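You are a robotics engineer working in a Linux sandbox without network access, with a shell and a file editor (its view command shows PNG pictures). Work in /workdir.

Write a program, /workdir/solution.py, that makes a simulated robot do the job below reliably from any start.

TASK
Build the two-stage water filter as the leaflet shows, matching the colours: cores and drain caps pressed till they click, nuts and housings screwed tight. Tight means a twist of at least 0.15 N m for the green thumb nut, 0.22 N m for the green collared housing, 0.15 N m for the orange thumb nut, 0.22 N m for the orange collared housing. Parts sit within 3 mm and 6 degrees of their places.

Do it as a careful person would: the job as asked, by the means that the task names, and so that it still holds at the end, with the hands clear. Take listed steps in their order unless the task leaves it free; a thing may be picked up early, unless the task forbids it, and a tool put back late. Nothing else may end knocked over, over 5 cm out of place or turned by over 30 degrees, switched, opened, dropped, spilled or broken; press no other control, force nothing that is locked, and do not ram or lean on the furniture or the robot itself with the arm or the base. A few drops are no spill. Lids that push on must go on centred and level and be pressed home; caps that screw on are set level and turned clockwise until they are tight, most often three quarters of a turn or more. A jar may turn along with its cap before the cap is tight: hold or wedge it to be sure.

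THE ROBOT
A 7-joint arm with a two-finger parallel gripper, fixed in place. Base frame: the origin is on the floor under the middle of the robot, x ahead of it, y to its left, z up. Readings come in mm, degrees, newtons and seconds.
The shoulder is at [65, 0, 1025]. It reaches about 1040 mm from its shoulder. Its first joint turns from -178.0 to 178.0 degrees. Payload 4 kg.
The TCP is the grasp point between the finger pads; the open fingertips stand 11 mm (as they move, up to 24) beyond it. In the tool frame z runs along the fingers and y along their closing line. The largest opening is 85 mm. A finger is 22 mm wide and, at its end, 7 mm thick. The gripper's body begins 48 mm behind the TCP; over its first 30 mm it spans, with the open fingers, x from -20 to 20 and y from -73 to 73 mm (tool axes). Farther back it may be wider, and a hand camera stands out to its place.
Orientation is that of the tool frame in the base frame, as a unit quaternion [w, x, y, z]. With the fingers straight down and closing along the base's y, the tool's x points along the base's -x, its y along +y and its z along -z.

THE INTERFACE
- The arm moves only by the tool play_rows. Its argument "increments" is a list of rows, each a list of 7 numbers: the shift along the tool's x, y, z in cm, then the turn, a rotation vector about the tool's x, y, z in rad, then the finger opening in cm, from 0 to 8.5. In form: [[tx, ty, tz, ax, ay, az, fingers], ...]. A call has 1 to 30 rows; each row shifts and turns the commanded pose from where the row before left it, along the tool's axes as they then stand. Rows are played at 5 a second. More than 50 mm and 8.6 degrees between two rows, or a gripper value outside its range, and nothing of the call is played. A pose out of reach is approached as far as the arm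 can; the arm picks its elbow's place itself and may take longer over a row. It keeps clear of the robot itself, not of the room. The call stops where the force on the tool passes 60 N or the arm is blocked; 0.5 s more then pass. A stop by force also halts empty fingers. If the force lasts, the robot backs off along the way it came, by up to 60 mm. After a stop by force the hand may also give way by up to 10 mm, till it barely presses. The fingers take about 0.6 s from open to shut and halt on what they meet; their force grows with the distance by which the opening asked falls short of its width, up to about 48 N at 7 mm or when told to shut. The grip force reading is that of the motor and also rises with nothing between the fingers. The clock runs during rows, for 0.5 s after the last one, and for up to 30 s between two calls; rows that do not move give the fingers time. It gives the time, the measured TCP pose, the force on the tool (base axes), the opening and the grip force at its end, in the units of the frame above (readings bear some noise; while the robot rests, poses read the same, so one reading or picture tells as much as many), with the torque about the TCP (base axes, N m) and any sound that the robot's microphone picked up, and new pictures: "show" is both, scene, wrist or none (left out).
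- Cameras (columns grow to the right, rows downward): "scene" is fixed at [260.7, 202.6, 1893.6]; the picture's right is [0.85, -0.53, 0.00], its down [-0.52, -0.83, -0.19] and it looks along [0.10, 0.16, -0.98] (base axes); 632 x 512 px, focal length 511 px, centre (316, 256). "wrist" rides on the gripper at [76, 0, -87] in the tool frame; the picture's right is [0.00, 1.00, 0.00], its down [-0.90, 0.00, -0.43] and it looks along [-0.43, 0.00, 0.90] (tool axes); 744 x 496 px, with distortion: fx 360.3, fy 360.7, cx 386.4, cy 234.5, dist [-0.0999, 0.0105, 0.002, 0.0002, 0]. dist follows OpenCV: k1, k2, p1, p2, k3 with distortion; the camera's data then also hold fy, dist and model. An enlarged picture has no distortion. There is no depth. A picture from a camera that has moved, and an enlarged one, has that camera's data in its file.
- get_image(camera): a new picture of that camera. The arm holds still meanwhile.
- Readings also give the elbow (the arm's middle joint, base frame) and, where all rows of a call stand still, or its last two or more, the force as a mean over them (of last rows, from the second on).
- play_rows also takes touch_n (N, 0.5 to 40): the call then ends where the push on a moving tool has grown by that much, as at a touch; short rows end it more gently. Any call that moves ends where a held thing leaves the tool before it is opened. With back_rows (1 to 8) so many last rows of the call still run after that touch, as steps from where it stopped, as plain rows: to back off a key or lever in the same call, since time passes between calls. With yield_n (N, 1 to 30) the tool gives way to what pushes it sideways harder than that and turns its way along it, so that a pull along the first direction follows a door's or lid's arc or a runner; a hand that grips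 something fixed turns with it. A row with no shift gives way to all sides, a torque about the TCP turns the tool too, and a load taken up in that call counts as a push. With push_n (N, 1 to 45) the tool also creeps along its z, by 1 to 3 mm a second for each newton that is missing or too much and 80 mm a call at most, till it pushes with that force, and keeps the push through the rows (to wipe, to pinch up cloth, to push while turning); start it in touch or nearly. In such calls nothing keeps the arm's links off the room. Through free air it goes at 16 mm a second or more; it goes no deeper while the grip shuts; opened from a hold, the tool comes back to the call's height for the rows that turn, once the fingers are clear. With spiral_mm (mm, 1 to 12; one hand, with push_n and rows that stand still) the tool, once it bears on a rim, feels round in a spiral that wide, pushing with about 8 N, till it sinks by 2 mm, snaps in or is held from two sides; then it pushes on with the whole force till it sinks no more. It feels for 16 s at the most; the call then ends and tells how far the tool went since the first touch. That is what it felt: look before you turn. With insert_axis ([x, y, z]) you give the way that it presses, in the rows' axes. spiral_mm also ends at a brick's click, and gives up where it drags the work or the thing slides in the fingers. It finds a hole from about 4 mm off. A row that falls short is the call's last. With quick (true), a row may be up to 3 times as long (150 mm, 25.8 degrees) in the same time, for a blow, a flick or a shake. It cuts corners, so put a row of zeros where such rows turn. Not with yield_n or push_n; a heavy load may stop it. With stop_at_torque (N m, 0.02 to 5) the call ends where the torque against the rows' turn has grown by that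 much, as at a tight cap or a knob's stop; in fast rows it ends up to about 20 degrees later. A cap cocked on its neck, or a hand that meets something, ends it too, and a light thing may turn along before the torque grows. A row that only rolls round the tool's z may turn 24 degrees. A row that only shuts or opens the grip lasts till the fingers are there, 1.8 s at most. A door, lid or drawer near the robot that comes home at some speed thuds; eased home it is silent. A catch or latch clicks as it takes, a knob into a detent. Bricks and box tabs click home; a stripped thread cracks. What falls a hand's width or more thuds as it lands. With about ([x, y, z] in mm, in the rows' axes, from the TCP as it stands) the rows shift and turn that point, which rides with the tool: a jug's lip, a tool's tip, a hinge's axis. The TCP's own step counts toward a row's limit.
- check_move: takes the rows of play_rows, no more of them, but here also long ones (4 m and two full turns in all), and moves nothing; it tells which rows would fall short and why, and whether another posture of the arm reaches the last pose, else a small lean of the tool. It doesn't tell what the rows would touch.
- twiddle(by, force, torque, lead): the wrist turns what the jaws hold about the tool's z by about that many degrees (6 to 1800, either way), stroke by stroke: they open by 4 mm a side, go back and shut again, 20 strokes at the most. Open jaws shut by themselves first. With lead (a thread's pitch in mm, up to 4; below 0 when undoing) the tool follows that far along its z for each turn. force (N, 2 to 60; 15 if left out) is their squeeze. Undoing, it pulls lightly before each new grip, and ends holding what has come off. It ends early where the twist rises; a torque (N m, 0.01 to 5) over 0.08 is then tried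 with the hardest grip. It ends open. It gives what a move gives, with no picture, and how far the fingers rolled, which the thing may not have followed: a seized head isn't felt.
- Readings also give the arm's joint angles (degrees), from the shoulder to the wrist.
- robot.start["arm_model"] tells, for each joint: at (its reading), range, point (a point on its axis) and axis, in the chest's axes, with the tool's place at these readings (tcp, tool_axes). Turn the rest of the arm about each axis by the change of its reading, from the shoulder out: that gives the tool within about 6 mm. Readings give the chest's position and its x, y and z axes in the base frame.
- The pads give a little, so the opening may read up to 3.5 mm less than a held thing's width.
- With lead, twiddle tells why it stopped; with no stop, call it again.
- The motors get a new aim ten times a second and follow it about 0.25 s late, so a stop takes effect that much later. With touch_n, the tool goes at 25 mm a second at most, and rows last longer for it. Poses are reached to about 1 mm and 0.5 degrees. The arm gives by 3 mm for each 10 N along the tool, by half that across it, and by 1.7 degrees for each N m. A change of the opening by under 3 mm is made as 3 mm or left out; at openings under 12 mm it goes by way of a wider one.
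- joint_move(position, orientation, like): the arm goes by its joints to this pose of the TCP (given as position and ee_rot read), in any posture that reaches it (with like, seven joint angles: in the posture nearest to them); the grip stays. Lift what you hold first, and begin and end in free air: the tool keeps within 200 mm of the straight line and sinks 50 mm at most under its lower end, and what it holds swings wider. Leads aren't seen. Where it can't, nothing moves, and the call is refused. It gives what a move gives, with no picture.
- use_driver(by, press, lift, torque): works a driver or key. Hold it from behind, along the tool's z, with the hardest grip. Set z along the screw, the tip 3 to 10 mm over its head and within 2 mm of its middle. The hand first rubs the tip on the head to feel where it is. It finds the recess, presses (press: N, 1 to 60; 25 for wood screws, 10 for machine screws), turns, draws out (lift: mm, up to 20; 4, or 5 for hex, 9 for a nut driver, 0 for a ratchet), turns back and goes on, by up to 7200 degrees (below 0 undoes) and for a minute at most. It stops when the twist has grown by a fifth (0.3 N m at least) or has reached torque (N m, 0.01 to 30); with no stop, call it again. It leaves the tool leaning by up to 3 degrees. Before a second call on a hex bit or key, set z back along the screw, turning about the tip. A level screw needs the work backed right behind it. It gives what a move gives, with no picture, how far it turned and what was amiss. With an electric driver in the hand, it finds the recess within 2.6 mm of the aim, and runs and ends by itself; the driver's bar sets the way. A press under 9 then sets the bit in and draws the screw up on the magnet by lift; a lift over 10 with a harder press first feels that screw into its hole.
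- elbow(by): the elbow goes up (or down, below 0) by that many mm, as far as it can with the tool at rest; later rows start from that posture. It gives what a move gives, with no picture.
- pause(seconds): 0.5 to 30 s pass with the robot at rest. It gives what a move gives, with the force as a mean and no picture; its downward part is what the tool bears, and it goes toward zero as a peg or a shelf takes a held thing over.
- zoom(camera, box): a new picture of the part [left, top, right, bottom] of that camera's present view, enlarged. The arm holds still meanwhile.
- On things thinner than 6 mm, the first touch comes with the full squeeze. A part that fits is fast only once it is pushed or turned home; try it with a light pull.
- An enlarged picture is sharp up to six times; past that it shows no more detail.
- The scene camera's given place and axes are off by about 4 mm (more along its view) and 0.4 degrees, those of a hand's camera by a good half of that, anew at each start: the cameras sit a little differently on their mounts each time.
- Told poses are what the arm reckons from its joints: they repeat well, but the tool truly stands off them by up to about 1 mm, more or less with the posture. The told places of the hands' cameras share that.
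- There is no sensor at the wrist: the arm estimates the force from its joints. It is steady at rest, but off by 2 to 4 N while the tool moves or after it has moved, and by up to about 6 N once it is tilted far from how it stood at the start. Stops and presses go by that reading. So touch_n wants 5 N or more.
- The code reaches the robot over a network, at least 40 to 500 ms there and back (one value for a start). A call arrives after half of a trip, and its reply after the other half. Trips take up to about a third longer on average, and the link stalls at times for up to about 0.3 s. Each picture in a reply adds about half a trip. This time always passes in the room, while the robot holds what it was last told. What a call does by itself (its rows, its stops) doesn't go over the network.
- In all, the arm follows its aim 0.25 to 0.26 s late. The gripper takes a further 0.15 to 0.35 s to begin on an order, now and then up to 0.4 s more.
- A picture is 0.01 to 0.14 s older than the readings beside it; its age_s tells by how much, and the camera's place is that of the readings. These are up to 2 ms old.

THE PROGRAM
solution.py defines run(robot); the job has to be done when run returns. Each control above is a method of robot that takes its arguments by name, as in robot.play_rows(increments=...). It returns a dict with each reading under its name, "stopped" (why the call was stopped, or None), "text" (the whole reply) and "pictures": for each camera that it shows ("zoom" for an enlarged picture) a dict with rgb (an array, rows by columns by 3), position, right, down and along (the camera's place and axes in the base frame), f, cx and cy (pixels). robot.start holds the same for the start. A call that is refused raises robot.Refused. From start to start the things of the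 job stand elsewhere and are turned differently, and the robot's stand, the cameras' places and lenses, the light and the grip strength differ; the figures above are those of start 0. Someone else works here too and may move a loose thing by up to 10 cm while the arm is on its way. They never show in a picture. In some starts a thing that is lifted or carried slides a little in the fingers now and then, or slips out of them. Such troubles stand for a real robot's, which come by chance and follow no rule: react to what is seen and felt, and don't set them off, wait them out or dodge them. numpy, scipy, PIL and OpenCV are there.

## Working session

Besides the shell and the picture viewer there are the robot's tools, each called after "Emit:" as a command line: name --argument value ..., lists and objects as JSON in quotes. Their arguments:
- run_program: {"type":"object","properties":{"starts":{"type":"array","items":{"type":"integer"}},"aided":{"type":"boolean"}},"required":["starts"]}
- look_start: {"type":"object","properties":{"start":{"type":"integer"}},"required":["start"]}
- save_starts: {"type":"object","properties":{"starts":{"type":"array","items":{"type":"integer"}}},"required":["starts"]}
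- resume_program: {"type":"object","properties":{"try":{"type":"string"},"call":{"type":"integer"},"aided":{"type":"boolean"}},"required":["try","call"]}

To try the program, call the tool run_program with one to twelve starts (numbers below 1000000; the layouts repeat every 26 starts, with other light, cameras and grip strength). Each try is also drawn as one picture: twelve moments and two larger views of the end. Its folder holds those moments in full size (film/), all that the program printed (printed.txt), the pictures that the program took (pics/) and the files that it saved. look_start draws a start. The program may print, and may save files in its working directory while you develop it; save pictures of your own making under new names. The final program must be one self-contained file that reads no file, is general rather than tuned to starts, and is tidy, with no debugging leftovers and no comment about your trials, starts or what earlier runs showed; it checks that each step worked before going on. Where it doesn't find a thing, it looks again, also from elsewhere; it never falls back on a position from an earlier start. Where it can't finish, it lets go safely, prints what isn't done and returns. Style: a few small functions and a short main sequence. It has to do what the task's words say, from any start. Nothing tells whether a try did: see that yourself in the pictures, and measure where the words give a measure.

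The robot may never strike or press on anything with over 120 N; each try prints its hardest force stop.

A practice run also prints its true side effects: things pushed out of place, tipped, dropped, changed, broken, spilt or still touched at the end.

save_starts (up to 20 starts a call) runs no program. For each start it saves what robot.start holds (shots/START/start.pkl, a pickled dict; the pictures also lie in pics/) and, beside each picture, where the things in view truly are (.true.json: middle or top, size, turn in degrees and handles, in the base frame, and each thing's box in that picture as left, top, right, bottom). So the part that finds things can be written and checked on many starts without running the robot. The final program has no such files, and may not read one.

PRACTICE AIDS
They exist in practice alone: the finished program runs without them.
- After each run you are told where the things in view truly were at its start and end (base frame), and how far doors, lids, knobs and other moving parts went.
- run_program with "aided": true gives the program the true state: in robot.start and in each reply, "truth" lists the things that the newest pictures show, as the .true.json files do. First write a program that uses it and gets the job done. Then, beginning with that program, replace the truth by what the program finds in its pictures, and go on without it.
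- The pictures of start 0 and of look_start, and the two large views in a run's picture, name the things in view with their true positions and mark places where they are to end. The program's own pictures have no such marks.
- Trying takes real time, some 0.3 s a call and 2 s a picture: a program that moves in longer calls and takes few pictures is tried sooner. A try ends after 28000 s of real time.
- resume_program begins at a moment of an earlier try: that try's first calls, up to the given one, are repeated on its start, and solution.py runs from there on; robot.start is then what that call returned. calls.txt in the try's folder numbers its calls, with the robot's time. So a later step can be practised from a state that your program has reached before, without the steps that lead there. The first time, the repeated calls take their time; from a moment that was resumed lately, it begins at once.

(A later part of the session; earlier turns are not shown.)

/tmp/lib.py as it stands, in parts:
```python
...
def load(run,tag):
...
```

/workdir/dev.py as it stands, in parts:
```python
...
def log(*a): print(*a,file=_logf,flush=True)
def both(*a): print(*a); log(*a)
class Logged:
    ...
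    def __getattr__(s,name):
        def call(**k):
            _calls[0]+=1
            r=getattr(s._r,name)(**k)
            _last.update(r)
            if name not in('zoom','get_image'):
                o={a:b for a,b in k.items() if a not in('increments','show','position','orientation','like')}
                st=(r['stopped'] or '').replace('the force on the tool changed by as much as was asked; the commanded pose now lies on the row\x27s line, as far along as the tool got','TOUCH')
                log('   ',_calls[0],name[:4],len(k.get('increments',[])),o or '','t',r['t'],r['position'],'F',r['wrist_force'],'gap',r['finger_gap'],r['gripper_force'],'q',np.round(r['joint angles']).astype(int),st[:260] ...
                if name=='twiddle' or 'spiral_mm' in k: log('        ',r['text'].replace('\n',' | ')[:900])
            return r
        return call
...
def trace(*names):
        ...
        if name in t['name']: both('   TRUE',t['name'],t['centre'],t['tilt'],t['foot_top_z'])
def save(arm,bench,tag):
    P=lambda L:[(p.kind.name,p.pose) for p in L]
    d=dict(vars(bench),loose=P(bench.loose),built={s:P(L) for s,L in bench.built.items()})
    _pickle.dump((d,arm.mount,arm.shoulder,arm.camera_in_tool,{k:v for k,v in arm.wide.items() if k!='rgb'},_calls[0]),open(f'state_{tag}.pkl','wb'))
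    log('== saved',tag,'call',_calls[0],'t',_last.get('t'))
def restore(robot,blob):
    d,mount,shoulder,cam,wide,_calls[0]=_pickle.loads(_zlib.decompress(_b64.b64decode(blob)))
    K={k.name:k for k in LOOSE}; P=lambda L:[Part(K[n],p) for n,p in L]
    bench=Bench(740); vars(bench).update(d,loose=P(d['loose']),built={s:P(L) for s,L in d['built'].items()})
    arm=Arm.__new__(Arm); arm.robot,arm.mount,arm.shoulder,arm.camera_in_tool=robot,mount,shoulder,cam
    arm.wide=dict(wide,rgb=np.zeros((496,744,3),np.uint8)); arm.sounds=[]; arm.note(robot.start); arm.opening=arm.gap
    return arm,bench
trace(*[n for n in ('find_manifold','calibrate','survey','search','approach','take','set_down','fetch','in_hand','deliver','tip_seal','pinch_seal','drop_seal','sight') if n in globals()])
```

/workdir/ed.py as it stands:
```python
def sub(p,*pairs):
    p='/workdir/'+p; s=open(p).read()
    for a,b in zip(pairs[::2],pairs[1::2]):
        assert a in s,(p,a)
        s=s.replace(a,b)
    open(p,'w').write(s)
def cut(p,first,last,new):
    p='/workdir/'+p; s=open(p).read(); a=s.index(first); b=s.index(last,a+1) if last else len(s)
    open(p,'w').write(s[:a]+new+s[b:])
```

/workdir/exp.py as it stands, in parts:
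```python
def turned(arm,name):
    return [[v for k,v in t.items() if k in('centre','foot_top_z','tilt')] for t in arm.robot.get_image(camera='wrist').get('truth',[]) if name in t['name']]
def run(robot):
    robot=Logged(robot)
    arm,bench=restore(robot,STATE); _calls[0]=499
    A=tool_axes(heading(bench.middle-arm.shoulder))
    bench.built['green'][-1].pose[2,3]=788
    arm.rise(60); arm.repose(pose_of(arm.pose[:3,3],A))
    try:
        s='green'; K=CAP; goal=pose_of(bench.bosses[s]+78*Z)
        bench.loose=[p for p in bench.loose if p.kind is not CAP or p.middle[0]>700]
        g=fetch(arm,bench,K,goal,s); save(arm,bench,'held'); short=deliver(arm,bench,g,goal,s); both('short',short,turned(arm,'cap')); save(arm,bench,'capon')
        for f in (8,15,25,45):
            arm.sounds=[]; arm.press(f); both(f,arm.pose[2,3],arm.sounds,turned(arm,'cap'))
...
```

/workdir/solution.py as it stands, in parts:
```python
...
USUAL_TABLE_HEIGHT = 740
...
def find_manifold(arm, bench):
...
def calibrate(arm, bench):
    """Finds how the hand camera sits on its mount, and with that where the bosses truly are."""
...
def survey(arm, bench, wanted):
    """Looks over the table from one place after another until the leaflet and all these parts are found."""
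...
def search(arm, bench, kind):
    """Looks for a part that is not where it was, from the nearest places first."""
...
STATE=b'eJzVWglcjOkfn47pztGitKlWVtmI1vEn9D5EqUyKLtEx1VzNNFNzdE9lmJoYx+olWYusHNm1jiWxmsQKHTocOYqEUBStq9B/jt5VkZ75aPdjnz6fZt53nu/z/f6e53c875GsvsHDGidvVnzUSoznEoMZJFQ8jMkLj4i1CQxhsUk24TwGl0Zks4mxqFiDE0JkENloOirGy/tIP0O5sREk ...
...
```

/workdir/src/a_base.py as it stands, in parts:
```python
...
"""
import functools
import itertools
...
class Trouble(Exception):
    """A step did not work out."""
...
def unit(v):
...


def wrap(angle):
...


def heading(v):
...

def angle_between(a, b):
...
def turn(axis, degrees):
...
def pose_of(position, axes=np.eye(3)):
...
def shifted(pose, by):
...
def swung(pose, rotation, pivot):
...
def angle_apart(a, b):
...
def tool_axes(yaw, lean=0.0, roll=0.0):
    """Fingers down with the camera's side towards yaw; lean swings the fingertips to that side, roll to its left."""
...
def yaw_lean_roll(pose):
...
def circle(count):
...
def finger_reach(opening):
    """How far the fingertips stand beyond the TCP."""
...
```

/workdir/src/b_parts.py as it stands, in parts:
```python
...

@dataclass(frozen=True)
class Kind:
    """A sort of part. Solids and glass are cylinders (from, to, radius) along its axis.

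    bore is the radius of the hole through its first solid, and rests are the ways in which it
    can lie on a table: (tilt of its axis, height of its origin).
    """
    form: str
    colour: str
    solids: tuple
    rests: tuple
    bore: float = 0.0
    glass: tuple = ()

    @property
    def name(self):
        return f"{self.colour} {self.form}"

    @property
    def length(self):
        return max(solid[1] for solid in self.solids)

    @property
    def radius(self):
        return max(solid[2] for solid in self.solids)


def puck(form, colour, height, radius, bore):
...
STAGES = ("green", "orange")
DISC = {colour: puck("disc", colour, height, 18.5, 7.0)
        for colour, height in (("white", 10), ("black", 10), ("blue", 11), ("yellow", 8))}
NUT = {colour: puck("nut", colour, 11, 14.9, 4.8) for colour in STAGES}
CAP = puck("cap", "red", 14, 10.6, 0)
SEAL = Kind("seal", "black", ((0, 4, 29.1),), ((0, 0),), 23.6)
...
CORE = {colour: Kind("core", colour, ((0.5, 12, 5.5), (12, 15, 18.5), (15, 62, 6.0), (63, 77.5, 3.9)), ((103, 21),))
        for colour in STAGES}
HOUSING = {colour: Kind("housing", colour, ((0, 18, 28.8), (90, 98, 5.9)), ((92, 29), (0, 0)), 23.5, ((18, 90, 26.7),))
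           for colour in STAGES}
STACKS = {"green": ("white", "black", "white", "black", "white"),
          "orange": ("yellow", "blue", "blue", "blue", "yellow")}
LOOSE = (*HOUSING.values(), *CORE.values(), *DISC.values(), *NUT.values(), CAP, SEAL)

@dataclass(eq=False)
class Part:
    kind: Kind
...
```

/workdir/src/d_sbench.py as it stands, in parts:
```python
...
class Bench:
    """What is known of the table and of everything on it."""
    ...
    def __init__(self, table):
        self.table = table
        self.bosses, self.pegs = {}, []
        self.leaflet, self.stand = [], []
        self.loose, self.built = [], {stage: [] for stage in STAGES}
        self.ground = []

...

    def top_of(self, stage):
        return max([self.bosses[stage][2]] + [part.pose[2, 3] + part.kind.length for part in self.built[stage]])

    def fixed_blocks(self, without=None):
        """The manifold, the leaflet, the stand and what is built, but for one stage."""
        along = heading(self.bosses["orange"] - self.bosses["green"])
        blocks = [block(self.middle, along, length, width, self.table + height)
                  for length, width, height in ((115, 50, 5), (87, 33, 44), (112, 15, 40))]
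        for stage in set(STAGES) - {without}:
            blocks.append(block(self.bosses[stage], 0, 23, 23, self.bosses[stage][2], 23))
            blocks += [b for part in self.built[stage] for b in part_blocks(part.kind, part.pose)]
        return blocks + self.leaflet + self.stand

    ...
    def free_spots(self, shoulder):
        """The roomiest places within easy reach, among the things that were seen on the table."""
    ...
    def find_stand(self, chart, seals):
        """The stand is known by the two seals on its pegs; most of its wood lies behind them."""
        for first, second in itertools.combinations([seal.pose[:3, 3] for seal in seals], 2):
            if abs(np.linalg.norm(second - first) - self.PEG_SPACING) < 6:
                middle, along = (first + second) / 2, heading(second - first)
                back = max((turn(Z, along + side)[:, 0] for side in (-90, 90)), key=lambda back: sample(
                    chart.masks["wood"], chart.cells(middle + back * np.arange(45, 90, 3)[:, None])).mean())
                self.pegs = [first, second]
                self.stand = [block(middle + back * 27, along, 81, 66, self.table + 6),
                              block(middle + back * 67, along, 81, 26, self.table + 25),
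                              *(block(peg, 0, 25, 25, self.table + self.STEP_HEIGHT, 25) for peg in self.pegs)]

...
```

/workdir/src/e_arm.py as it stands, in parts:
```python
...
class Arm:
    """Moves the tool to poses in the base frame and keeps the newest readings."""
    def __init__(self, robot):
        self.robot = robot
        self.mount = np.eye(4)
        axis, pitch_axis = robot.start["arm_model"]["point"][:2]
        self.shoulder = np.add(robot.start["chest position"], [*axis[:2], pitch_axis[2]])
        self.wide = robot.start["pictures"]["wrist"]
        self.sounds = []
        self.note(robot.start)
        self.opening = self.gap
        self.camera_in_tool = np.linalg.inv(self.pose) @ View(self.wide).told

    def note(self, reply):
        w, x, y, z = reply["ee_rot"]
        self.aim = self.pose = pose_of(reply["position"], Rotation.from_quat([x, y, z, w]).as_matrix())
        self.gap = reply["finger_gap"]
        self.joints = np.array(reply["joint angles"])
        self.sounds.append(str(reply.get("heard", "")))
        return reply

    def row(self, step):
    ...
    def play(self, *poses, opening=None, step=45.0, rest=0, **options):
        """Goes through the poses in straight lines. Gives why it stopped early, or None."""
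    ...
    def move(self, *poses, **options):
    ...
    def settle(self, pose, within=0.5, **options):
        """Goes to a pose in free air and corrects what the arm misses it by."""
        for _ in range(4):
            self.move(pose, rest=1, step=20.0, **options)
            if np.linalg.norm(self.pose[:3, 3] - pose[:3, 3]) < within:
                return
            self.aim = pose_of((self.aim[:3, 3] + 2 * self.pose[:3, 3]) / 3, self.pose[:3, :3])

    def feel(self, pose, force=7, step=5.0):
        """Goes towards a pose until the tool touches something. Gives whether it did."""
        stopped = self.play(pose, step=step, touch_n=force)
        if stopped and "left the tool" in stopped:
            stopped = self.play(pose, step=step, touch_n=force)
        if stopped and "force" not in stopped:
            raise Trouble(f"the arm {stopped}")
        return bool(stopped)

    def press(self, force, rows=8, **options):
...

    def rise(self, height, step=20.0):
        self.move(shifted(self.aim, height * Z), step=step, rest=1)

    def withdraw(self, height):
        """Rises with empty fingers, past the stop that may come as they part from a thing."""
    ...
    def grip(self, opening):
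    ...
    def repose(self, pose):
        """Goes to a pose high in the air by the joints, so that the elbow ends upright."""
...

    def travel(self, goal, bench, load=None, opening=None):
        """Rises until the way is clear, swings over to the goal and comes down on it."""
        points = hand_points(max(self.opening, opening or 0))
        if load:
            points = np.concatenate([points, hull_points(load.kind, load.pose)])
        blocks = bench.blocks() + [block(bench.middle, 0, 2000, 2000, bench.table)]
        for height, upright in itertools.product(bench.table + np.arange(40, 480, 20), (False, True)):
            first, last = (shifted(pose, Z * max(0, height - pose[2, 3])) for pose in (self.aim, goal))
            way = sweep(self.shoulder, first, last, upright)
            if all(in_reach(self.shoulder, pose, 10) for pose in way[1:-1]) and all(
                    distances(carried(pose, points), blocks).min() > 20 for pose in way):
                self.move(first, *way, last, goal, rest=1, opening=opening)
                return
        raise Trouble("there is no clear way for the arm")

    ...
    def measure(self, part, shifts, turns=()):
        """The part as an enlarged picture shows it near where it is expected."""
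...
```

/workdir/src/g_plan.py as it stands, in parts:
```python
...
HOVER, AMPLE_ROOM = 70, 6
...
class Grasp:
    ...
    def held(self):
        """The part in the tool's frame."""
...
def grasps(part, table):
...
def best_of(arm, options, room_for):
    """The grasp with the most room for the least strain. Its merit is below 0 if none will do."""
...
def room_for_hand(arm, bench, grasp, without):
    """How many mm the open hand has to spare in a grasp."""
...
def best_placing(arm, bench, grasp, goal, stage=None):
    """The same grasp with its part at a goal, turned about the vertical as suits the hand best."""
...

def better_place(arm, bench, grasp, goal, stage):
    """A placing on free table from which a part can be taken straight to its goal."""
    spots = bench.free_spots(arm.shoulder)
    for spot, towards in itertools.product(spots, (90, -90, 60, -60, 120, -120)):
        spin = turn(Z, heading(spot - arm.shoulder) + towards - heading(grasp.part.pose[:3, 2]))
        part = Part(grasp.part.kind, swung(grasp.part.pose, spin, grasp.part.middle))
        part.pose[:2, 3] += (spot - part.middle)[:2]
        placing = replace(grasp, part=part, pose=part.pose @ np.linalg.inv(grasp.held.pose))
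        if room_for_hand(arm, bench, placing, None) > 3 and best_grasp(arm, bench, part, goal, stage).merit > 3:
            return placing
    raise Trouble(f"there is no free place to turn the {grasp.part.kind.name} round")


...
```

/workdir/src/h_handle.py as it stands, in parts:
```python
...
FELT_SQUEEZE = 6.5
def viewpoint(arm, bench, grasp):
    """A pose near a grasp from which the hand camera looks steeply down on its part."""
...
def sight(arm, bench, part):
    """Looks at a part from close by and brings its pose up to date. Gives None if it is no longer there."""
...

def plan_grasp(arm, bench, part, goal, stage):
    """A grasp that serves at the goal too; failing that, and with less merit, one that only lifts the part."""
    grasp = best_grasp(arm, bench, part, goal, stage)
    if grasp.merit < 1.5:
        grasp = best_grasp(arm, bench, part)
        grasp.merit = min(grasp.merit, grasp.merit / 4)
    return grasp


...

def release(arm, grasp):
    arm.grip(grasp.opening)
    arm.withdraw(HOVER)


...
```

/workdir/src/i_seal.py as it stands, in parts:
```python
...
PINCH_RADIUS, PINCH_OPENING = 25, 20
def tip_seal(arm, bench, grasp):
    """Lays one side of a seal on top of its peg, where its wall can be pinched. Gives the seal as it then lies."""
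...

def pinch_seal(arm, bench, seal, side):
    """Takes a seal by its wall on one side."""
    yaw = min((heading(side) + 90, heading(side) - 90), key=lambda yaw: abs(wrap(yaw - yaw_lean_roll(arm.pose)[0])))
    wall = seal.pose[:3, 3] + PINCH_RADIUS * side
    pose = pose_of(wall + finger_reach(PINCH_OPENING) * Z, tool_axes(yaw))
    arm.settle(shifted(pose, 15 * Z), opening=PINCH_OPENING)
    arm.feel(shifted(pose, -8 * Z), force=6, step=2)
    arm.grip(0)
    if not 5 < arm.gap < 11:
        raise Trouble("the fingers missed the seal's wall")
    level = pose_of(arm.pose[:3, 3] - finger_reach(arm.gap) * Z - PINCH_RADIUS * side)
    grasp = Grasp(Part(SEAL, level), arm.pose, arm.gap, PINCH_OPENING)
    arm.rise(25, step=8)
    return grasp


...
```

```bash
cd /workdir && python3 - <<'E'
from ed import *
# ---- parts: the steps
sub('src/b_parts.py','CAP = puck("cap", "red", 14, 10.6, 0)','CAP = puck("cap", "red", 14, 10.5, 0)',
'''@dataclass(eq=False)
class Part:''','''@dataclass(frozen=True)
class Step:
    """A part and its place: it ends so high above the top of its stage's boss, and lies higher by loose until it is made fast."""
    stage: str
    kind: Kind
    height: float
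    loose: float = 0.0

    def __str__(self):
        return f"the {self.kind.name} of the {self.stage} stage"


def leaflet_steps():
    def stacked(stage, layers):
        return 3 + sum(DISC[colour].length for colour in STACKS[stage][:layers])

    return [*(Step(stage, SEAL, -16) for stage in STAGES),
            *(Step(stage, CORE[stage], -12, 3) for stage in STAGES),
            *(Step(stage, DISC[STACKS[stage][layer]], stacked(stage, layer)) for layer in range(5) for stage in STAGES),
            *(Step(stage, NUT[stage], stacked(stage, 5), 60 - stacked(stage, 5)) for stage in STAGES),
            *(Step(stage, HOUSING[stage], -12, 6) for stage in STAGES),
            *(Step(stage, CAP, 77, 1) for stage in STAGES)]


@dataclass(eq=False)
class Part:''')
# ---- bench
sub('src/d_sbench.py','self.bosses, self.pegs = {}, []','self.bosses = {}',
'self.loose, self.built = [], {stage: [] for stage in STAGES}','self.loose, self.built = [], {}',
'''    def top_of(self, stage):
        return max([self.bosses[stage][2]] + [part.pose[2, 3] + part.kind.length for part in self.built[stage]])
''','''    def goal(self, step, above=0.0):
        return pose_of(self.bosses[step.stage] + (step.height + above) * Z)

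    def parts_on(self, stage):
        return [part for step, part in self.built.items() if step.stage == stage]

    def top_of(self, stage):
        return max([self.bosses[stage][2]] + [part.pose[2, 3] + part.kind.length for part in self.parts_on(stage)])
''','for part in self.built[stage] for b','for part in self.parts_on(stage) for b',
'''                self.pegs = [first, second]
''','','for peg in self.pegs)]','for peg in (first, second))]')
# ---- arm
sub('src/e_arm.py','''        self.sounds = []
''','''        self.clicks = 0
        self.load = None
''','''        self.gap = reply["finger_gap"]
''','''        self.gap, self.squeeze = reply["finger_gap"], reply["gripper_force"]
''','''        self.sounds.append(str(reply.get("heard", "")))
        return reply
''','''        self.clicks += any(sound in str(reply.get("heard")) for sound in ("snap", "click"))
        return reply

    @property
    def holds(self):
        return self.load is not None and self.squeeze > 3 and self.gap > self.load.width - 4
''','''            self.aim = pose_of((self.aim[:3, 3] + 2 * self.pose[:3, 3]) / 3, self.pose[:3, :3])
''','''            self.aim = pose_of((self.aim[:3, 3] + 2 * self.pose[:3, 3]) / 3, self.pose[:3, :3])
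        if np.linalg.norm(self.pose[:3, 3] - pose[:3, 3]) > 4 or angle_apart(self.pose, pose) > 3:
            raise Trouble("the arm does not get to its pose")
''','''        if stopped and "left the tool" in stopped:
            stopped = self.play(pose, step=step, touch_n=force)
''','''        if stopped and "left the tool" in stopped:
            self.grip(self.opening)
            if self.holds or self.load is None:
                stopped = self.play(pose, step=step, touch_n=force)
''','''    def rise(self''','''    def twist(self, by, torque, pitch):
        """Turns what is between the fingers. Gives whether the twist rose to the torque."""
        stopped = self.note(self.robot.twiddle(by=by, torque=torque, lead=pitch))["stopped"]
        self.opening = self.gap
        if stopped and "torque" not in stopped:
            raise Trouble(f"the turning stopped: {stopped}")
        return bool(stopped)

    def rise(self''','''    def travel(self''','''    def unwind(self, table):
        """Rises well clear of everything and brings elbow and wrist back to the middle of their ranges."""
        self.withdraw(max(0, table + 290 - self.pose[2, 3]))
        away = (self.pose[:3, 3] - self.shoulder) * [1, 1, 0]
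        place = self.pose[:3, 3] - away + unit(away) * np.clip(np.linalg.norm(away), 380, 600)
        self.repose(pose_of(place, tool_axes(heading(away))))

    def travel(self''')
# ---- handling
cut('src/h_handle.py','def plan_grasp','', '''def plan_grasp(arm, bench, part, step):
    """A grasp that serves at the step's place too; failing that, and with less merit, one that only lifts the part."""
    grasp = best_grasp(arm, bench, part, step)
    if step and grasp.merit < 1.5:
        grasp = best_grasp(arm, bench, part)
        grasp.merit = min(grasp.merit, grasp.merit / 4)
    return grasp


def approach(arm, bench, kind, step=None, near=None):
    """Hovers over the part of a kind that is easiest to take, or over one near a place. Gives the part and its grasp."""
    for _ in range(6):
        alike = [part for part in bench.loose
                 if part.kind is kind and (near is None or np.linalg.norm(part.middle - near) < 30)]
        if not alike:
            search(arm, bench, kind)
            near = None
            continue
        part, grasp = max(((part, plan_grasp(arm, bench, part, step)) for part in alike), key=lambda option: option[1].merit)
        if grasp.part is None:
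            raise Trouble(f"the {kind.name} is out of reach")
        arm.travel(viewpoint(arm, bench, grasp), bench, opening=85)
        part = sight(arm, bench, part)
        if part:
            return part, plan_grasp(arm, bench, part, step)
    raise Trouble(f"the {kind.name} is not where it was seen")


def come_down(arm, bench, grasp):
    """Brings the open fingers round a part."""
    if grasp.merit < -1:
        raise Trouble("the fingers have no room")
    above = shifted(grasp.pose, 45 * Z)
    if angle_apart(arm.aim, above) > 15 or np.linalg.norm((arm.aim - above)[:2, 3]) > 12:
        arm.travel(above, bench, opening=grasp.opening)
    arm.settle(above, within=1.0, opening=grasp.opening)
    if arm.feel(grasp.pose, force=8) and arm.pose[2, 3] > grasp.pose[2, 3] + 2:
        raise Trouble(f"the fingers met something at the {grasp.part.kind.name}")


def lift(arm, bench, part, grasp):
    """Lifts what the fingers have shut on. Gives the grasp as it has turned out."""
    bench.loose.remove(part)
    arm.load = replace(grasp, pose=arm.pose, width=arm.gap)
    arm.rise(25, step=10)
    return arm.load


def take(arm, bench, part, grasp):
    come_down(arm, bench, grasp)
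    arm.grip(grasp.width - FELT_SQUEEZE if part.kind is DISC["white"] else 0)
    if abs(arm.gap - grasp.width + 1.5) > 5 or arm.squeeze < 3:
        raise Trouble(f"the fingers missed the {part.kind.name}")
    return lift(arm, bench, part, grasp)


def release(arm, opening):
    arm.load = None
    arm.grip(opening)
    arm.withdraw(HOVER)


def set_down(arm, bench, placing):
    arm.travel(shifted(placing.pose, 20 * Z), bench, placing.held)
    arm.feel(shifted(placing.pose, -2 * Z), force=6, step=3)
    bench.loose.append(placing.part)
    release(arm, placing.opening)


def make_room(arm, bench, part):
    """Lays aside the neighbour that most hinders the fingers at a part, if there is one."""
    def merit_without(other):
        rest = copy.copy(bench)
        rest.loose = [one for one in bench.loose if one is not other]
        return best_grasp(arm, rest, part).merit

    neighbours = [other for other in bench.loose if other is not part and other.kind is not SEAL
                  and np.linalg.norm(other.middle - part.middle) < 110 and best_grasp(arm, bench, other).merit > 0]
    other = max(neighbours, key=merit_without, default=None)
    if other is None or merit_without(other) < merit_without(None) + 1:
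        return False
    grasp = take(arm, bench, *approach(arm, bench, other.kind, near=other.middle))
    set_down(arm, bench, better_place(arm, bench, grasp))
    return True


def fetch(arm, bench, step):
    """Takes a part so that it can be brought to its place; one that lies awkwardly is first laid better."""
    for _ in range(5):
        part, grasp = approach(arm, bench, step.kind, step)
        if grasp.merit < 0.15 and make_room(arm, bench, part):
            continue
        grasp = take(arm, bench, part, grasp)
        if best_placing(arm, bench, grasp, bench.goal(step), step.stage).merit > 0.5:
            return grasp
        set_down(arm, bench, better_place(arm, bench, grasp, step))
    raise Trouble(f"the {step.kind.name} cannot be held as its place needs")


def in_hand(arm, grasp):
    """The grasp as it is now, for the part may have slid in the fingers."""
    x, y, z = arm.pose[:3, :3].T
    expected = Part(grasp.part.kind, arm.pose @ grasp.held.pose)
    for slide in (1, 3):
        seen = arm.measure(expected, [2 * slide * x, 0.5 * y, 1.5 * slide * z],
                           [3 * slide * y, 0.7 * np.cross(y, expected.pose[:3, 2])])
        if seen.score > 0.7 and arm.holds:
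            return replace(grasp, part=seen, pose=arm.pose)
    raise Trouble(f"the {expected.kind.name} cannot be made out in the fingers")


def aligned(grasp, goal):
    """The tool pose that brings a held part to a goal with the least turning."""
    axis, origin = grasp.part.pose[:3, 2], grasp.part.pose[:3, 3]
    turned = swung(grasp.pose, turn(np.cross(axis, goal[:3, 2]), angle_between(axis, goal[:3, 2])), origin)
    return shifted(turned, goal[:3, 3] - origin)


def deliver(arm, bench, grasp, step):
    """Lowers a held part onto its stage until it bears; where it catches on a rim, the hand feels for the way in."""
    goal = bench.goal(step, step.loose)
    headroom = bench.top_of(step.stage) - goal[2, 3]
    for _ in range(3):
        placing = best_placing(arm, bench, grasp, goal, step.stage)
        if placing.merit < 0:
            raise Trouble(f"the hand has no room to place the {step.kind.name}")
        arm.travel(shifted(placing.pose, (headroom + 20) * Z), bench, grasp.held)
        grasp = in_hand(arm, grasp)
        if grasp.part.tilt < 8:
            break
    pose = aligned(grasp, goal)
    arm.settle(shifted(pose, (headroom + 5) * Z), within=0.4)
    arm.feel(shifted(pose, -2.5 * Z))
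    for _ in range(2):
        if arm.pose[2, 3] > pose[2, 3] + 3:
            arm.press(10, spiral_mm=4, insert_axis=(-arm.pose[2, :3]).tolist())
    if arm.pose[2, 3] > pose[2, 3] + 3:
        raise Trouble(f"the {step.kind.name} does not go into its place")


def place_part(arm, bench, step):
    grasp = fetch(arm, bench, step)
    deliver(arm, bench, grasp, step)
    bench.built[step] = Part(step.kind, bench.goal(step, step.loose))
    release(arm, grasp.opening)


def free_hand(arm, bench):
    """Puts back what the fingers still hold, or else opens them, and rises."""
    arm.grip(arm.opening)
    try:
        if arm.holds:
            arm.rise(HOVER)
            set_down(arm, bench, arm.load)
    except Trouble:
        pass
    release(arm, max(arm.opening, arm.gap + 10))
    arm.unwind(bench.table)
''')
sub('src/a_base.py','import functools','import copy\nimport functools')
cut('src/g_plan.py','def better_place','','''def better_place(arm, bench, grasp, step=None):
    """A placing on free table; with a step, one from which the part can be taken straight to its place."""
    spots = bench.free_spots(arm.shoulder)
    for spot, towards in itertools.product(spots, (90, -90, 60, -60, 120, -120, 0, 180)):
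        spin = turn(Z, heading(spot - arm.shoulder) + towards - heading(grasp.part.pose[:3, 0]))
        part = Part(grasp.part.kind, swung(grasp.part.pose, spin, grasp.part.middle))
        part.pose[:2, 3] += (spot - part.middle)[:2]
        placing = replace(grasp, part=part, pose=part.pose @ np.linalg.inv(grasp.held.pose))
        if room_for_hand(arm, bench, placing, None) > 3 and best_grasp(arm, bench, part, step).merit > 3:
            return placing
    raise Trouble(f"there is no free place for the {grasp.part.kind.name}")


def best_grasp(arm, bench, part, step=None):
    """The best grasp of a loose part; with a step, one that also has room at its place."""
    placings = {}

    def room_for(grasp):
        room = room_for_hand(arm, bench, grasp, part)
        if step is None or room < 0:
            return room
        hold = tuple(np.round(grasp.held.pose[:3, 2:] * [20, 0.1]).ravel())
        if hold not in placings:
            placing = best_placing(arm, bench, grasp, bench.goal(step), step.stage)
            placings[hold] = room_for_hand(arm, bench, placing, step.stage) if placing.part else -100
        return min(room, placings[hold])

    return best_of(arm, grasps(part, bench.table), room_for)
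''')
sub('src/g_plan.py','''    for spot, towards in itertools.product(spots, (90, -90, 60, -60, 120, -120, 0, 180)):
        spin = turn(Z, heading(spot - arm.shoulder) + towards - heading(grasp.part.pose[:3, 0]))''','''    for spot, towards in itertools.product(spots, (90, -90, 60, -60, 120, -120)):
        spin = turn(Z, heading(spot - arm.shoulder) + towards - yaw_lean_roll(grasp.pose)[0])''')
# ---- seals
cut('src/i_seal.py','def pinch_seal','','''def pinch_seal(arm, bench, seal):
    """Takes a seal by its wall: on its high side if it lies aslant, else where there is most room."""
    sides = [unit(-seal.pose[:3, 2] * [1, 1, 0])] if seal.tilt > 4 else circle(18)
    options = []
    for side, yaw in itertools.product(sides, (90, -90)):
        wall = seal.pose[:3, 3] + PINCH_RADIUS * unit(np.cross(seal.pose[:3, 2], np.cross(side, Z)))
        pose = pose_of(wall + finger_reach(PINCH_OPENING) * Z, tool_axes(heading(side) + yaw))
        options.append(Grasp(seal, pose, SEAL.radius - SEAL.bore, PINCH_OPENING))
    grasp = best_of(arm, options, lambda grasp: room_for_hand(arm, bench, grasp, seal))
    if grasp.part is None:
        raise Trouble("the seal is out of reach")
    arm.travel(shifted(grasp.pose, 30 * Z), bench, opening=PINCH_OPENING)
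    arm.settle(shifted(grasp.pose, 12 * Z))
    arm.feel(shifted(grasp.pose, -10 * Z), force=6, step=2)
    arm.grip(0)
    if not 4 < arm.gap < 11:
        raise Trouble("the fingers missed the seal's wall")
    inwards = unit((seal.middle - grasp.pose[:3, 3]) * [1, 1, 0])
    level = pose_of(arm.pose[:3, 3] - finger_reach(arm.gap) * Z + PINCH_RADIUS * inwards)
    return lift(arm, bench, seal, replace(grasp, part=Part(SEAL, level)))


def drop_seal(arm, bench, grasp, step):
    """Hooks the seal's far side over the boss and lets go of its near side, so that it falls round the boss."""
    top = bench.bosses[step.stage]
    placing = best_placing(arm, bench, grasp, pose_of(top), step.stage)
    arm.travel(shifted(placing.pose, 25 * Z), bench, grasp.held)
    x, y, z = arm.pose[:3, :3].T
    seal = arm.measure(Part(SEAL, arm.pose @ grasp.held.pose), [2 * x, 0.7 * y, 1.5 * z], [5 * x, 3 * y])
    if seal.score < 0.6:
        raise Trouble("the seal cannot be made out in the fingers")
    far = unit((seal.middle - arm.pose[:3, 3]) * [1, 1, 0])
    pose = aligned(replace(grasp, part=seal, pose=arm.pose), pose_of(top + 0.7 * far, turn(np.cross(Z, far), 6)))
    arm.settle(shifted(pose, 6 * Z), within=0.4)
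    arm.feel(shifted(pose, -5 * Z), force=6, step=2)
    arm.move(shifted(arm.aim, Z - 0.7 * far), rest=1)
    bench.built[step] = Part(SEAL, bench.goal(step))
    release(arm, 16)


def place_seal(arm, bench, step):
    for _ in range(5):
        seal, grasp = approach(arm, bench, SEAL)
        if seal.pose[2, 3] > bench.table + bench.PEG_HEIGHT / 2 and seal.tilt < 4:
            seal.pose = tip_seal(arm, bench, grasp).pose
            if seal.tilt < 4:
                continue
        drop_seal(arm, bench, pinch_seal(arm, bench, seal), step)
        return
    raise Trouble("the seal does not come off its peg")
''')
sub('src/i_seal.py','    release(arm, grasp)\n','    release(arm, grasp.opening)\n')
open('src/j_fasten.py','w').write('''# ---------------------------------------------------------------- making parts fast

# For pressing: the opening of the fingers, and the height on the part at which their tips bear.
PRESSES = {"seal": (50, 4), "core": (17, 15), "cap": (5, 14)}
# For screwing: the width that the fingers take, the height of their tips, the thread's pitch and the twist in N m.
THREADS = {"nut": (30, 5.5, 1.25, 0.45), "housing": (53, 66, 2.0, 0.55)}


def hover(arm, bench, step, opening, height=0.0):
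    """Brings the fingers, pointing down, over a stage. Gives the pose that has their tips at a height on the step's part."""
    goal = bench.goal(step)
    upright = Grasp(Part(step.kind, goal), pose_of(goal[:3, 3] + (height + finger_reach(opening)) * Z, tool_axes(0)),
                    opening, opening)
    pose = best_placing(arm, bench, upright, goal, step.stage).pose
    top = max(bench.top_of(step.stage) - goal[2, 3], step.loose + step.kind.length)
    arm.travel(shifted(pose, (top - height + 30) * Z), bench, opening=opening)
    return pose


def seen_on_stage(arm, bench, step, above=0.0, give=2.0):
    """The step's part as the hand camera sees it near a height above its place, or None."""
    part = arm.measure(Part(step.kind, bench.goal(step, above)), [X, Y, give * Z], [give * X, give * Y])
    off = part.pose[:3, 3] - bench.goal(step, above)[:3, 3]
    return part if part.score > 0.6 and np.hypot(*off[:2]) < 3.5 and abs(off[2]) < 2.5 * give else None


def is_home(arm, bench, step):
    part = seen_on_stage(arm, bench, step)
    return part is not None and abs(part.pose[2, 3] - bench.goal(step)[2, 3]) < 2.5 and part.tilt < 4


def is_on_stage(arm, bench, step):
    hover(arm, bench, step, 85)
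    heights = (0, 8) if step.kind is SEAL else {0, step.loose}
    return any(seen_on_stage(arm, bench, step, above, 3.0) for above in heights)


def press_seal(arm, bench, step):
    """Pushes a seal down its boss with a fingertip on either side."""
    pose = hover(arm, bench, step, *PRESSES["seal"])
    for _ in range(2):
        arm.settle(shifted(pose, 22 * Z), opening=PRESSES["seal"][0])
        arm.feel(pose, step=3)
        for force in (12, 20):
            if arm.pose[2, 3] > pose[2, 3] + 0.8:
                arm.press(force)
        arm.withdraw(HOVER)
        arm.grip(85)
        if is_home(arm, bench, step):
            return
        swing = wrap(yaw_lean_roll(pose)[0] - heading(pose[:3, 3] - arm.shoulder))
        pose = swung(pose, turn(Z, -np.copysign(90, swing)), pose[:3, 3])
        arm.move(shifted(pose, HOVER * Z))


def press_home(arm, bench, step, clicks):
    """Presses a core or a cap from above, harder and harder, until one more click than clicks has been heard."""
    pose = hover(arm, bench, step, *PRESSES[step.kind.form])
    if not seen_on_stage(arm, bench, step, step.loose):
        raise Trouble(f"the {step.kind.name} is not in its seat")
    arm.settle(shifted(pose, (bench.top_of(step.stage) - bench.goal(step)[2, 3] - 8) * Z))
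    arm.feel(shifted(pose, -2 * Z))
    for force in (20, 35, 45):
        if arm.clicks == clicks:
            arm.press(force)
    if arm.clicks == clicks:
        arm.play(shifted(arm.aim, -3 * Z), step=1.0, rest=3)
    arm.withdraw(HOVER + 20)
    if arm.clicks == clicks:
        raise Trouble(f"the {step.kind.name} does not click")


def screw_tight(arm, bench, step):
    """Turns a nut or a housing clockwise until the twist has twice risen to its torque."""
    width, height, pitch, torque = THREADS[step.kind.form]
    pose = hover(arm, bench, step, width + 12, height)
    if not any(seen_on_stage(arm, bench, step, above, 3.0) for above in (step.loose, 0)):
        raise Trouble(f"the {step.kind.name} is not on its thread")
    arm.settle(shifted(pose, 20 * Z))
    arm.feel(pose)
    stops = 0
    for _ in range(7):
        stops = stops + 1 if arm.twist(720, torque, pitch) else 0
        if stops == 2:
            break
        arm.move(pose_of(pose[:3, 3], arm.pose[:3, :3]), rest=1)
    arm.unwind(bench.table)
    if stops < 2:
        raise Trouble(f"the {step.kind.name} does not get tight")
    hover(arm, bench, step, 85)
''')
open('src/z_main.py','w').write('''# ---------------------------------------------------------------- the job

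ATTEMPTS = 5


def do_step(arm, bench, step):
    """Places a part, makes it fast and checks it. After any trouble it frees the hand and goes on from what it then sees."""
    clicks = arm.clicks
    for attempt in range(ATTEMPTS):
        try:
            if attempt and is_on_stage(arm, bench, step):
                bench.built[step] = Part(step.kind, bench.goal(step, step.loose))
            else:
                bench.built.pop(step, None)
                clicks = arm.clicks
                (place_seal if step.kind is SEAL else place_part)(arm, bench, step)
            if step.kind is SEAL:
                press_seal(arm, bench, step)
            elif step.kind.form in PRESSES:
                press_home(arm, bench, step, clicks)
            elif step.kind.form in THREADS:
                screw_tight(arm, bench, step)
            if not is_home(arm, bench, step):
                raise Trouble("it does not sit in its place")
            bench.built[step] = Part(step.kind, bench.goal(step))
            return
        except Trouble as trouble:
            print(f"Trouble with {step}: {trouble}.")
            free_hand(arm, bench)
    raise Trouble(f"{step} could not be fitted")


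def run(robot):
    arm, bench, steps = Arm(robot), Bench(USUAL_TABLE_HEIGHT), leaflet_steps()
    try:
        find_manifold(arm, bench)
        calibrate(arm, bench)
        survey(arm, bench, [step.kind for step in steps])
        while steps:
            if abs(arm.joints[2]) > 35:
                arm.unwind(bench.table)
            do_step(arm, bench, steps[0])
            steps.pop(0)
        print("The filter is built.")
    except (Trouble, robot.Refused) as trouble:
        print(f"Stopped: {trouble}. Not done: {', '.join(map(str, steps))}.")
    free_hand(arm, bench)
''')
# ---- dev
cut('dev.py','def save(','','''def save(arm,bench,tag):
    P=lambda L:[(p.kind.name,p.pose) for p in L]; S=leaflet_steps()
    d=dict(vars(bench),loose=P(bench.loose),built={S.index(s):p.pose for s,p in bench.built.items()})
    _pickle.dump((d,arm.mount,arm.shoulder,arm.camera_in_tool,{k:v for k,v in arm.wide.items() if k!='rgb'},_calls[0]),open(f'state_{tag}.pkl','wb'))
    log('== saved',tag,'call',_calls[0],'t',_last.get('t'))
def restore(robot,blob):
    d,mount,shoulder,cam,wide,_calls[0]=_pickle.loads(_zlib.decompress(_b64.b64decode(blob)))
    K={k.name:k for k in LOOSE}; P=lambda L:[Part(K[n],p) for n,p in L]; S=leaflet_steps()
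    bench=Bench(740); vars(bench).update(d,loose=P(d['loose']),built={S[i]:Part(S[i].kind,p) for i,p in d['built'].items()})
    arm=Arm.__new__(Arm); arm.robot,arm.mount,arm.shoulder,arm.camera_in_tool=robot,mount,shoulder,cam
    arm.wide=dict(wide,rgb=np.zeros((496,744,3),np.uint8)); arm.clicks=0; arm.load=None; arm.note(robot.start); arm.opening=arm.gap
    return arm,bench
trace(*[n for n in ('find_manifold','calibrate','survey','search','approach','take','set_down','make_room','in_hand','deliver','tip_seal','pinch_seal','drop_seal','press_seal','press_home','screw_tight','free_hand','is_on_stage') if n in globals()])
_do_step=do_step
def do_step(arm,bench,step):
    save(arm,bench,'%02d'%leaflet_steps().index(step)); log('## step',leaflet_steps().index(step),step)
    _do_step(arm,bench,step)
_run=run
def run(robot):
    robot=Logged(robot)
    if not STATE: return _run(robot)
    arm,bench=restore(robot,STATE)
    try:
        for step in leaflet_steps()[len(bench.built):len(bench.built)+globals().get('COUNT',99)]:
            if abs(arm.joints[2])>35: arm.unwind(bench.table)
            do_step(arm,bench,step)
    except Trouble as e: both('Stopped',e)
''')
sub('dev.py',"if name=='twiddle' or 'spiral_mm' in k: log('        ',r['text'].replace('\\n',' | ')[:900])","if name=='twiddle' or 'spiral_mm' in k: log('        ',r['text'].replace('\\n',' | ').split('1.0]]')[-1][:300])",
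"if a not in('increments','show','position','orientation','like')","if a not in('increments','show','position','orientation','like','insert_axis')")
open('exp.py','w').write('')
sub('/../tmp/lib.py',"built={s:P(L) for s,L in d['built'].items()}","built={S[i]:Part(S[i].kind,p) for i,p in d['built'].items()}","K={k.name:k for k in LOOSE};","S=leaflet_steps(); K={k.name:k for k in LOOSE};")
E
python3 build.py exp.py && python3 -m pyflakes solution.py 2>&1 | head; nproc
```

```text
python3.13: No module named pyflakes
2
```

Emit:
run_program --starts '[1,4,5]'

```text
start 1: the program ran to its end; ended at 1660 s after 594 calls; force stops 0; side effects: none; picture: runs/030_start1/film.png
truly, at the start (base frame, mm): housing seal middle [557.0, 153.0, 760.0], turned -47.0 degrees; white felt pad middle [492.0, 379.0, 745.0], turned 146.0 degrees; black carbon disc middle [360.0, 511.0, 745.0], turned -56.0 degrees; white felt pad middle [337.0, 439.0, 745.0], turned -99.0 degrees; black carbon disc middle [282.0, 605.0, 745.0], turned 69.0 degrees; white felt pad middle [203.0, 535.0, 745.0], turned 177.0 degrees; housing seal middle [619.0, 85.0, 760.0], turned -47.0 degrees; yellow strainer disc middle [80.0, 581.0, 744.0], turned -27.0 degrees; blue softener ring middle [353.0, 164.0, 746.0], turned 92.0 degrees; blue softener ring middle [257.0, 472.0, 746.0], turned -128.0 degrees; blue softener ring middle [253.0, 366.0, 746.0], turned 3.0 degrees; yellow strainer disc middle [384.0, 245.0, 744.0], turned -1.0 degrees; green core tube middle [728.0, 227.0, 752.0], turned -44.0 degrees; green thumb nut middle [430.0, 457.0, 745.0], turned 0.0 degrees; green collared housing middle [465.0, 47.0, 768.0], turned -141.0 degrees; red drain cap middle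 [424.0, 186.0, 747.0], turned -37.0 degrees
truly, at the end (base frame, mm): housing seal middle [487.0, 270.0, 786.0], turned -43.0 degrees; white felt pad middle [411.0, 345.0, 808.0], turned 146.0 degrees; black carbon disc middle [412.0, 346.0, 818.0], turned -58.0 degrees; white felt pad middle [412.0, 346.0, 828.0], turned -104.0 degrees; black carbon disc middle [412.0, 345.0, 838.0], turned 69.0 degrees; white felt pad middle [411.0, 345.0, 848.0], turned -180.0 degrees; housing seal middle [412.0, 344.0, 786.0], turned -44.0 degrees; yellow strainer disc middle [487.0, 270.0, 849.0], turned -26.0 degrees; blue softener ring middle [487.0, 271.0, 817.0], turned 93.0 degrees; blue softener ring middle [486.0, 270.0, 828.0], turned -119.0 degrees; blue softener ring middle [486.0, 270.0, 839.0], turned 4.0 degrees; yellow strainer disc middle [487.0, 270.0, 807.0], turned 0.0 degrees; green core tube middle [412.0, 345.0, 827.0], turned -37.0 degrees; green thumb nut middle [412.0, 345.0, 858.0], turned -98.0 degrees; green collared housing middle [412.0, 345.0, 837.0], turned 117.0 degrees; red drain cap middle [486.0, 270.0, 884.0], turned -37.0 degrees
Trouble with the green core of the green stage: there is no clear way for the arm.
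Trouble with the white disc of the green stage: the white disc does not go into its place.
Trouble with the blue disc of the orange stage: the arm stopped in row 4: the held thing left the tool; the commanded pose is now the measured one.
The filter is built.

start 4: the program ran to its end; ended at 1718 s after 612 calls; force stops 0; side effects: none; picture: runs/030_start4/film.png
truly, at the start (base frame, mm): housing seal middle [405.0, 245.0, 760.0], turned -54.0 degrees; white felt pad middle [138.0, 676.0, 745.0], turned 114.0 degrees; black carbon disc middle [244.0, 550.0, 745.0], turned 38.0 degrees; white felt pad middle [88.0, 403.0, 745.0], turned 75.0 degrees; black carbon disc middle [73.0, 735.0, 745.0], turned -174.0 degrees; white felt pad middle [-71.0, 640.0, 745.0], turned -62.0 degrees; housing seal middle [459.0, 170.0, 760.0], turned -54.0 degrees; yellow strainer disc middle [341.0, 573.0, 744.0], turned -154.0 degrees; blue softener ring middle [274.0, 282.0, 746.0], turned -153.0 degrees; blue softener ring middle [56.0, 650.0, 746.0], turned 79.0 degrees; blue softener ring middle [170.0, 608.0, 746.0], turned -49.0 degrees; yellow strainer disc middle [33.0, 528.0, 744.0], turned -10.0 degrees; green core tube middle [556.0, 97.0, 752.0], turned -87.0 degrees; green thumb nut middle [132.0, 449.0, 745.0], turned 142.0 degrees; green collared housing middle [646.0, 367.0, 768.0], turned 17.0 degrees; red drain cap middle [463.0, 499.0, 747.0], turned -55.0 degrees
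truly, at the end (base frame, mm): housing seal middle [306.0, 452.0, 786.0], turned -52.0 degrees; white felt pad middle [305.0, 451.0, 808.0], turned 126.0 degrees; black carbon disc middle [305.0, 451.0, 818.0], turned 30.0 degrees; white felt pad middle [305.0, 451.0, 828.0], turned 75.0 degrees; black carbon disc middle [306.0, 451.0, 838.0], turned -173.0 degrees; white felt pad middle [306.0, 451.0, 848.0], turned -54.0 degrees; housing seal middle [381.0, 377.0, 786.0], turned -53.0 degrees; blue softener ring middle [381.0, 376.0, 817.0], turned -154.0 degrees; blue softener ring middle [380.0, 376.0, 839.0], turned 78.0 degrees; blue softener ring middle [380.0, 376.0, 828.0], turned -49.0 degrees; yellow strainer disc middle [381.0, 377.0, 849.0], turned -11.0 degrees; green thumb nut middle [305.0, 451.0, 858.0], turned 27.0 degrees; green collared housing middle [305.0, 451.0, 837.0], turned -162.0 degrees; red drain cap middle [380.0, 376.0, 884.0], turned -56.0 degrees; orange thumb nut middle [380.0, 376.0, 858.0], turned 87.0 degrees; orange collared housing middle [380.0, 376.0, 837.0], turned -12.0 degrees
Trouble with the white disc of the green stage: the white disc cannot be made out in the fingers.
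Trouble with the white disc of the green stage: the white disc cannot be made out in the fingers.
The filter is built.

start 5: the program ran to its end; ended at 471 s after 240 calls; force stops 0; side effects: none; picture: runs/030_start5/film.png
truly, at the start (base frame, mm): housing seal middle [457.0, 93.0, 760.0], turned -92.0 degrees; white felt pad middle [364.0, 484.0, 745.0], turned -54.0 degrees; black carbon disc middle [622.0, 635.0, 745.0], turned -25.0 degrees; white felt pad middle [599.0, 559.0, 745.0], turned -35.0 degrees; black carbon disc middle [425.0, 580.0, 745.0], turned -83.0 degrees; white felt pad middle [602.0, 251.0, 745.0], turned 176.0 degrees; housing seal middle [454.0, 1.0, 760.0], turned -92.0 degrees; yellow strainer disc middle [498.0, 595.0, 744.0], turned 88.0 degrees; blue softener ring middle [637.0, 370.0, 746.0], turned -172.0 degrees; blue softener ring middle [332.0, 377.0, 746.0], turned 5.0 degrees; blue softener ring middle [443.0, 503.0, 746.0], turned -87.0 degrees; yellow strainer disc middle [526.0, 446.0, 744.0], turned -7.0 degrees; green core tube middle [673.0, 17.0, 752.0], turned 93.0 degrees; green thumb nut middle [337.0, 85.0, 745.0], turned 163.0 degrees; green collared housing middle [390.0, -120.0, 768.0], turned -118.0 degrees; red drain cap middle [603.0, 470.0, 747.0], turned 78.0 degrees
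truly, at the end (base frame, mm): housing seal middle [486.0, 197.0, 786.0], turned -99.0 degrees; white felt pad middle [364.0, 484.0, 745.0], turned -54.0 degrees; black carbon disc middle [622.0, 635.0, 745.0], turned -25.0 degrees; white felt pad middle [599.0, 559.0, 745.0], turned -35.0 degrees; black carbon disc middle [425.0, 580.0, 745.0], turned -83.0 degrees; white felt pad middle [599.0, 251.0, 745.0], turned 174.0 degrees; housing seal middle [486.0, 304.0, 786.0], turned -95.0 degrees; yellow strainer disc middle [498.0, 595.0, 744.0], turned 88.0 degrees; blue softener ring middle [637.0, 370.0, 746.0], turned -172.0 degrees; blue softener ring middle [332.0, 377.0, 746.0], turned 5.0 degrees; blue softener ring middle [443.0, 503.0, 746.0], turned -87.0 degrees; yellow strainer disc middle [526.0, 446.0, 744.0], turned -7.0 degrees; green core tube middle [485.0, 303.0, 827.0], turned -26.0 degrees; green thumb nut middle [337.0, 85.0, 745.0], turned 163.0 degrees; green collared housing middle [390.0, -120.0, 768.0], turned -118.0 degrees; red drain cap middle [603.0, 470.0, 747.0], turned 78.0 degrees
Trouble with the white disc of the green stage: the white disc does not go into its place.
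Trouble with the white disc of the green stage: it does not sit in its place.
Trouble with the white disc of the green stage: it does not sit in its place.
Trouble with the white disc of the green stage: it does not sit in its place.
Trouble with the white disc of the green stage: it does not sit in its place.
Stopped: the white disc of the green stage could not be fitted. Not done: the white disc of the green stage, the yellow disc of the orange stage, the black disc of the green stage, the blue disc of the orange stage, the white disc of the green stage, the blue disc of the orange stage, the black disc of the green stage, the blue disc of the orange stage, the white disc of the green stage, the yellow disc of the orange stage, the green nut of the green stage, the orange nut of the orange stage, the green housing of the green stage, the orange housing of the orange stage, the red cap of the green stage, the red cap of the orange stage.
```

```bash
cd /workdir; W=150 ./L 030_start5 '## step 4' | head -52 | grep -v 'p2 t'; grep -n 'fit .* white' runs/030_start5/log.txt | cut -c1-150
```

```text
## step 4 the white disc of the green stage
 > approach white disc
 179 p9 t 379.1 [601.6, 255.0, 838.5] gap 85.3 0.0 
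 fit 35 white disc [600.7 251.7 740.3] tilt 0.0 moved [0.3 0. 0.2] 0.0deg share 1.00
 < approach merit 6.0 ylr [30. 0. -0.] held [ 0. -0. 24.4] cpu 1.6
 > take
 182 p3 t 382.7 [600.4, 252.5, 809.6] gap 48.1 0.0 
 183 p10 {'touch_n': 8} t 385.5 [600.6, 252.9, 764.8] gap 48.1 0.0 
 185 p4 t 388.7 [601.1, 252.6, 789.7] gap 32.0 7.3 
 < take merit 6.0 ylr [30.3 0.1 -0.1] held [-0.8 0.6 25.3] cpu 0.0
 > deliver
 186 p11 t 391.8 [483.7, 305.8, 910.8] gap 32.0 6.8 
 > in_hand
 fit 36 white disc [482. 304.6 883.1] tilt 2.9 moved [-1.4 -0.3 -2.4] 3.0deg share 0.66
 fit 37 white disc [481.5 304.4 882.3] tilt 3.2 moved [-2. -0.4 -3.2] 3.3deg share 0.74
 < in_hand merit 6.0 ylr [30.3 0.2 -0.2] held [-2.7 -0. 28.5] cpu 0.1
 191 p15 {'touch_n': 7} t 396.8 [484.7, 305.6, 889.9] gap 32.0 6.8 row 4: TOUCH 
 192 p9 {'push_n': 10, 'spiral_mm': 4} t 399.9 [485.6, 304.6, 871.6] gap 32.0 6.9 row 9: it sank and bears again, or is held from two sides 
 | row 9: it sank and bears again, or is held from two sides
 193 p9 {'push_n': 10, 'spiral_mm': 4} t 404.9 [484.3, 303.9, 863.4] gap 34.3 17.4 row 9: it sank and bears again, or is held from two sides 
 | row 9: it sank and bears again, or is held from two sides
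 ! deliver the white disc does not go into its place
 > free_hand
 195 p5 t 407.9 [484.3, 304.4, 933.5] gap 31.7 8.3 
 > set_down
 196 p11 t 410.9 [600.9, 252.4, 785.9] gap 31.7 7.3 
 197 p8 {'touch_n': 6} t 413.3 [600.8, 252.4, 766.3] gap 31.7 8.0 
 199 p4 t 416.6 [601.1, 251.7, 835.5] gap 48.4 0.1 
 201 p4 t 419.8 [601.4, 252.4, 905.2] gap 58.5 0.1 
 202 p6 t 421.8 [600.5, 252.2, 1029.9] gap 58.5 0.0 
 203 join 0 t 423.0 [600.3, 252.0, 1030.4] gap 58.5 0.0 
 > is_on_stage
 204 p10 t 426.2 [484.0, 304.6, 905.8] gap 85.3 0.1 
 fit 38 white disc [484.1 303.4 800. ] tilt 7.3 moved [ 0.1 -1.3 -3. ] 7.3deg share 0.79
 fit 39 white disc [484.2 303.5 800.2] tilt 6.7 moved [ 0.2 -1.2 -2.8] 6.7deg share 0.79
 > free_hand
 209 p4 t 431.2 [483.6, 304.5, 975.9] gap 85.3 0.1 
 210 p4 t 432.9 [483.7, 304.7, 1029.3] gap 85.3 0.1 
 211 join 0 t 434.2 [483.4, 305.0, 1029.8] gap 85.3 0.0 
 > is_on_stage
 212 p8 t 436.6 [485.0, 304.2, 905.8] gap 85.3 0.1 
 fit 40 white disc [484.3 303.7 800.3] tilt 7.3 moved [ 0.3 -1.1 -2.8] 7.3deg share 0.78
 fit 41 white disc [484.5 304. 800.9] tilt 6.3 moved [ 0.4 -0.8 -2.2] 6.3deg share 0.81
 > free_hand
213:      fit 35 white disc [600.7 251.7 740.3] tilt 0.0 moved [0.3 0.  0.2] 0.0deg share 1.00
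224:      fit 36 white disc [482.  304.6 883.1] tilt 2.9 moved [-1.4 -0.3 -2.4] 3.0deg share 0.66
225:      fit 37 white disc [481.5 304.4 882.3] tilt 3.2 moved [-2.  -0.4 -3.2] 3.3deg share 0.74
249:      fit 38 white disc [484.1 303.4 800. ] tilt 7.3 moved [ 0.1 -1.3 -3. ] 7.3deg share 0.79
250:      fit 39 white disc [484.2 303.5 800.2] tilt 6.7 moved [ 0.2 -1.2 -2.8] 6.7deg share 0.79
259:      fit 40 white disc [484.3 303.7 800.3] tilt 7.3 moved [ 0.3 -1.1 -2.8] 7.3deg share 0.78
260:      fit 41 white disc [484.5 304.  800.9] tilt 6.3 moved [ 0.4 -0.8 -2.2] 6.3deg share 0.81
269:      fit 42 white disc [484.4 303.7 800.7] tilt 7.1 moved [ 0.3 -1.  -2.4] 7.1deg share 0.78
270:      fit 43 white disc [484.6 303.9 800.9] tilt 6.8 moved [ 0.5 -0.8 -2.2] 6.8deg share 0.79
279:      fit 44 white disc [484.2 303.6 800.4] tilt 7.1 moved [ 0.2 -1.1 -2.7] 7.1deg share 0.77
280:      fit 45 white disc [484.5 303.8 800.7] tilt 6.3 moved [ 0.4 -1.  -2.4] 6.3deg share 0.81
```

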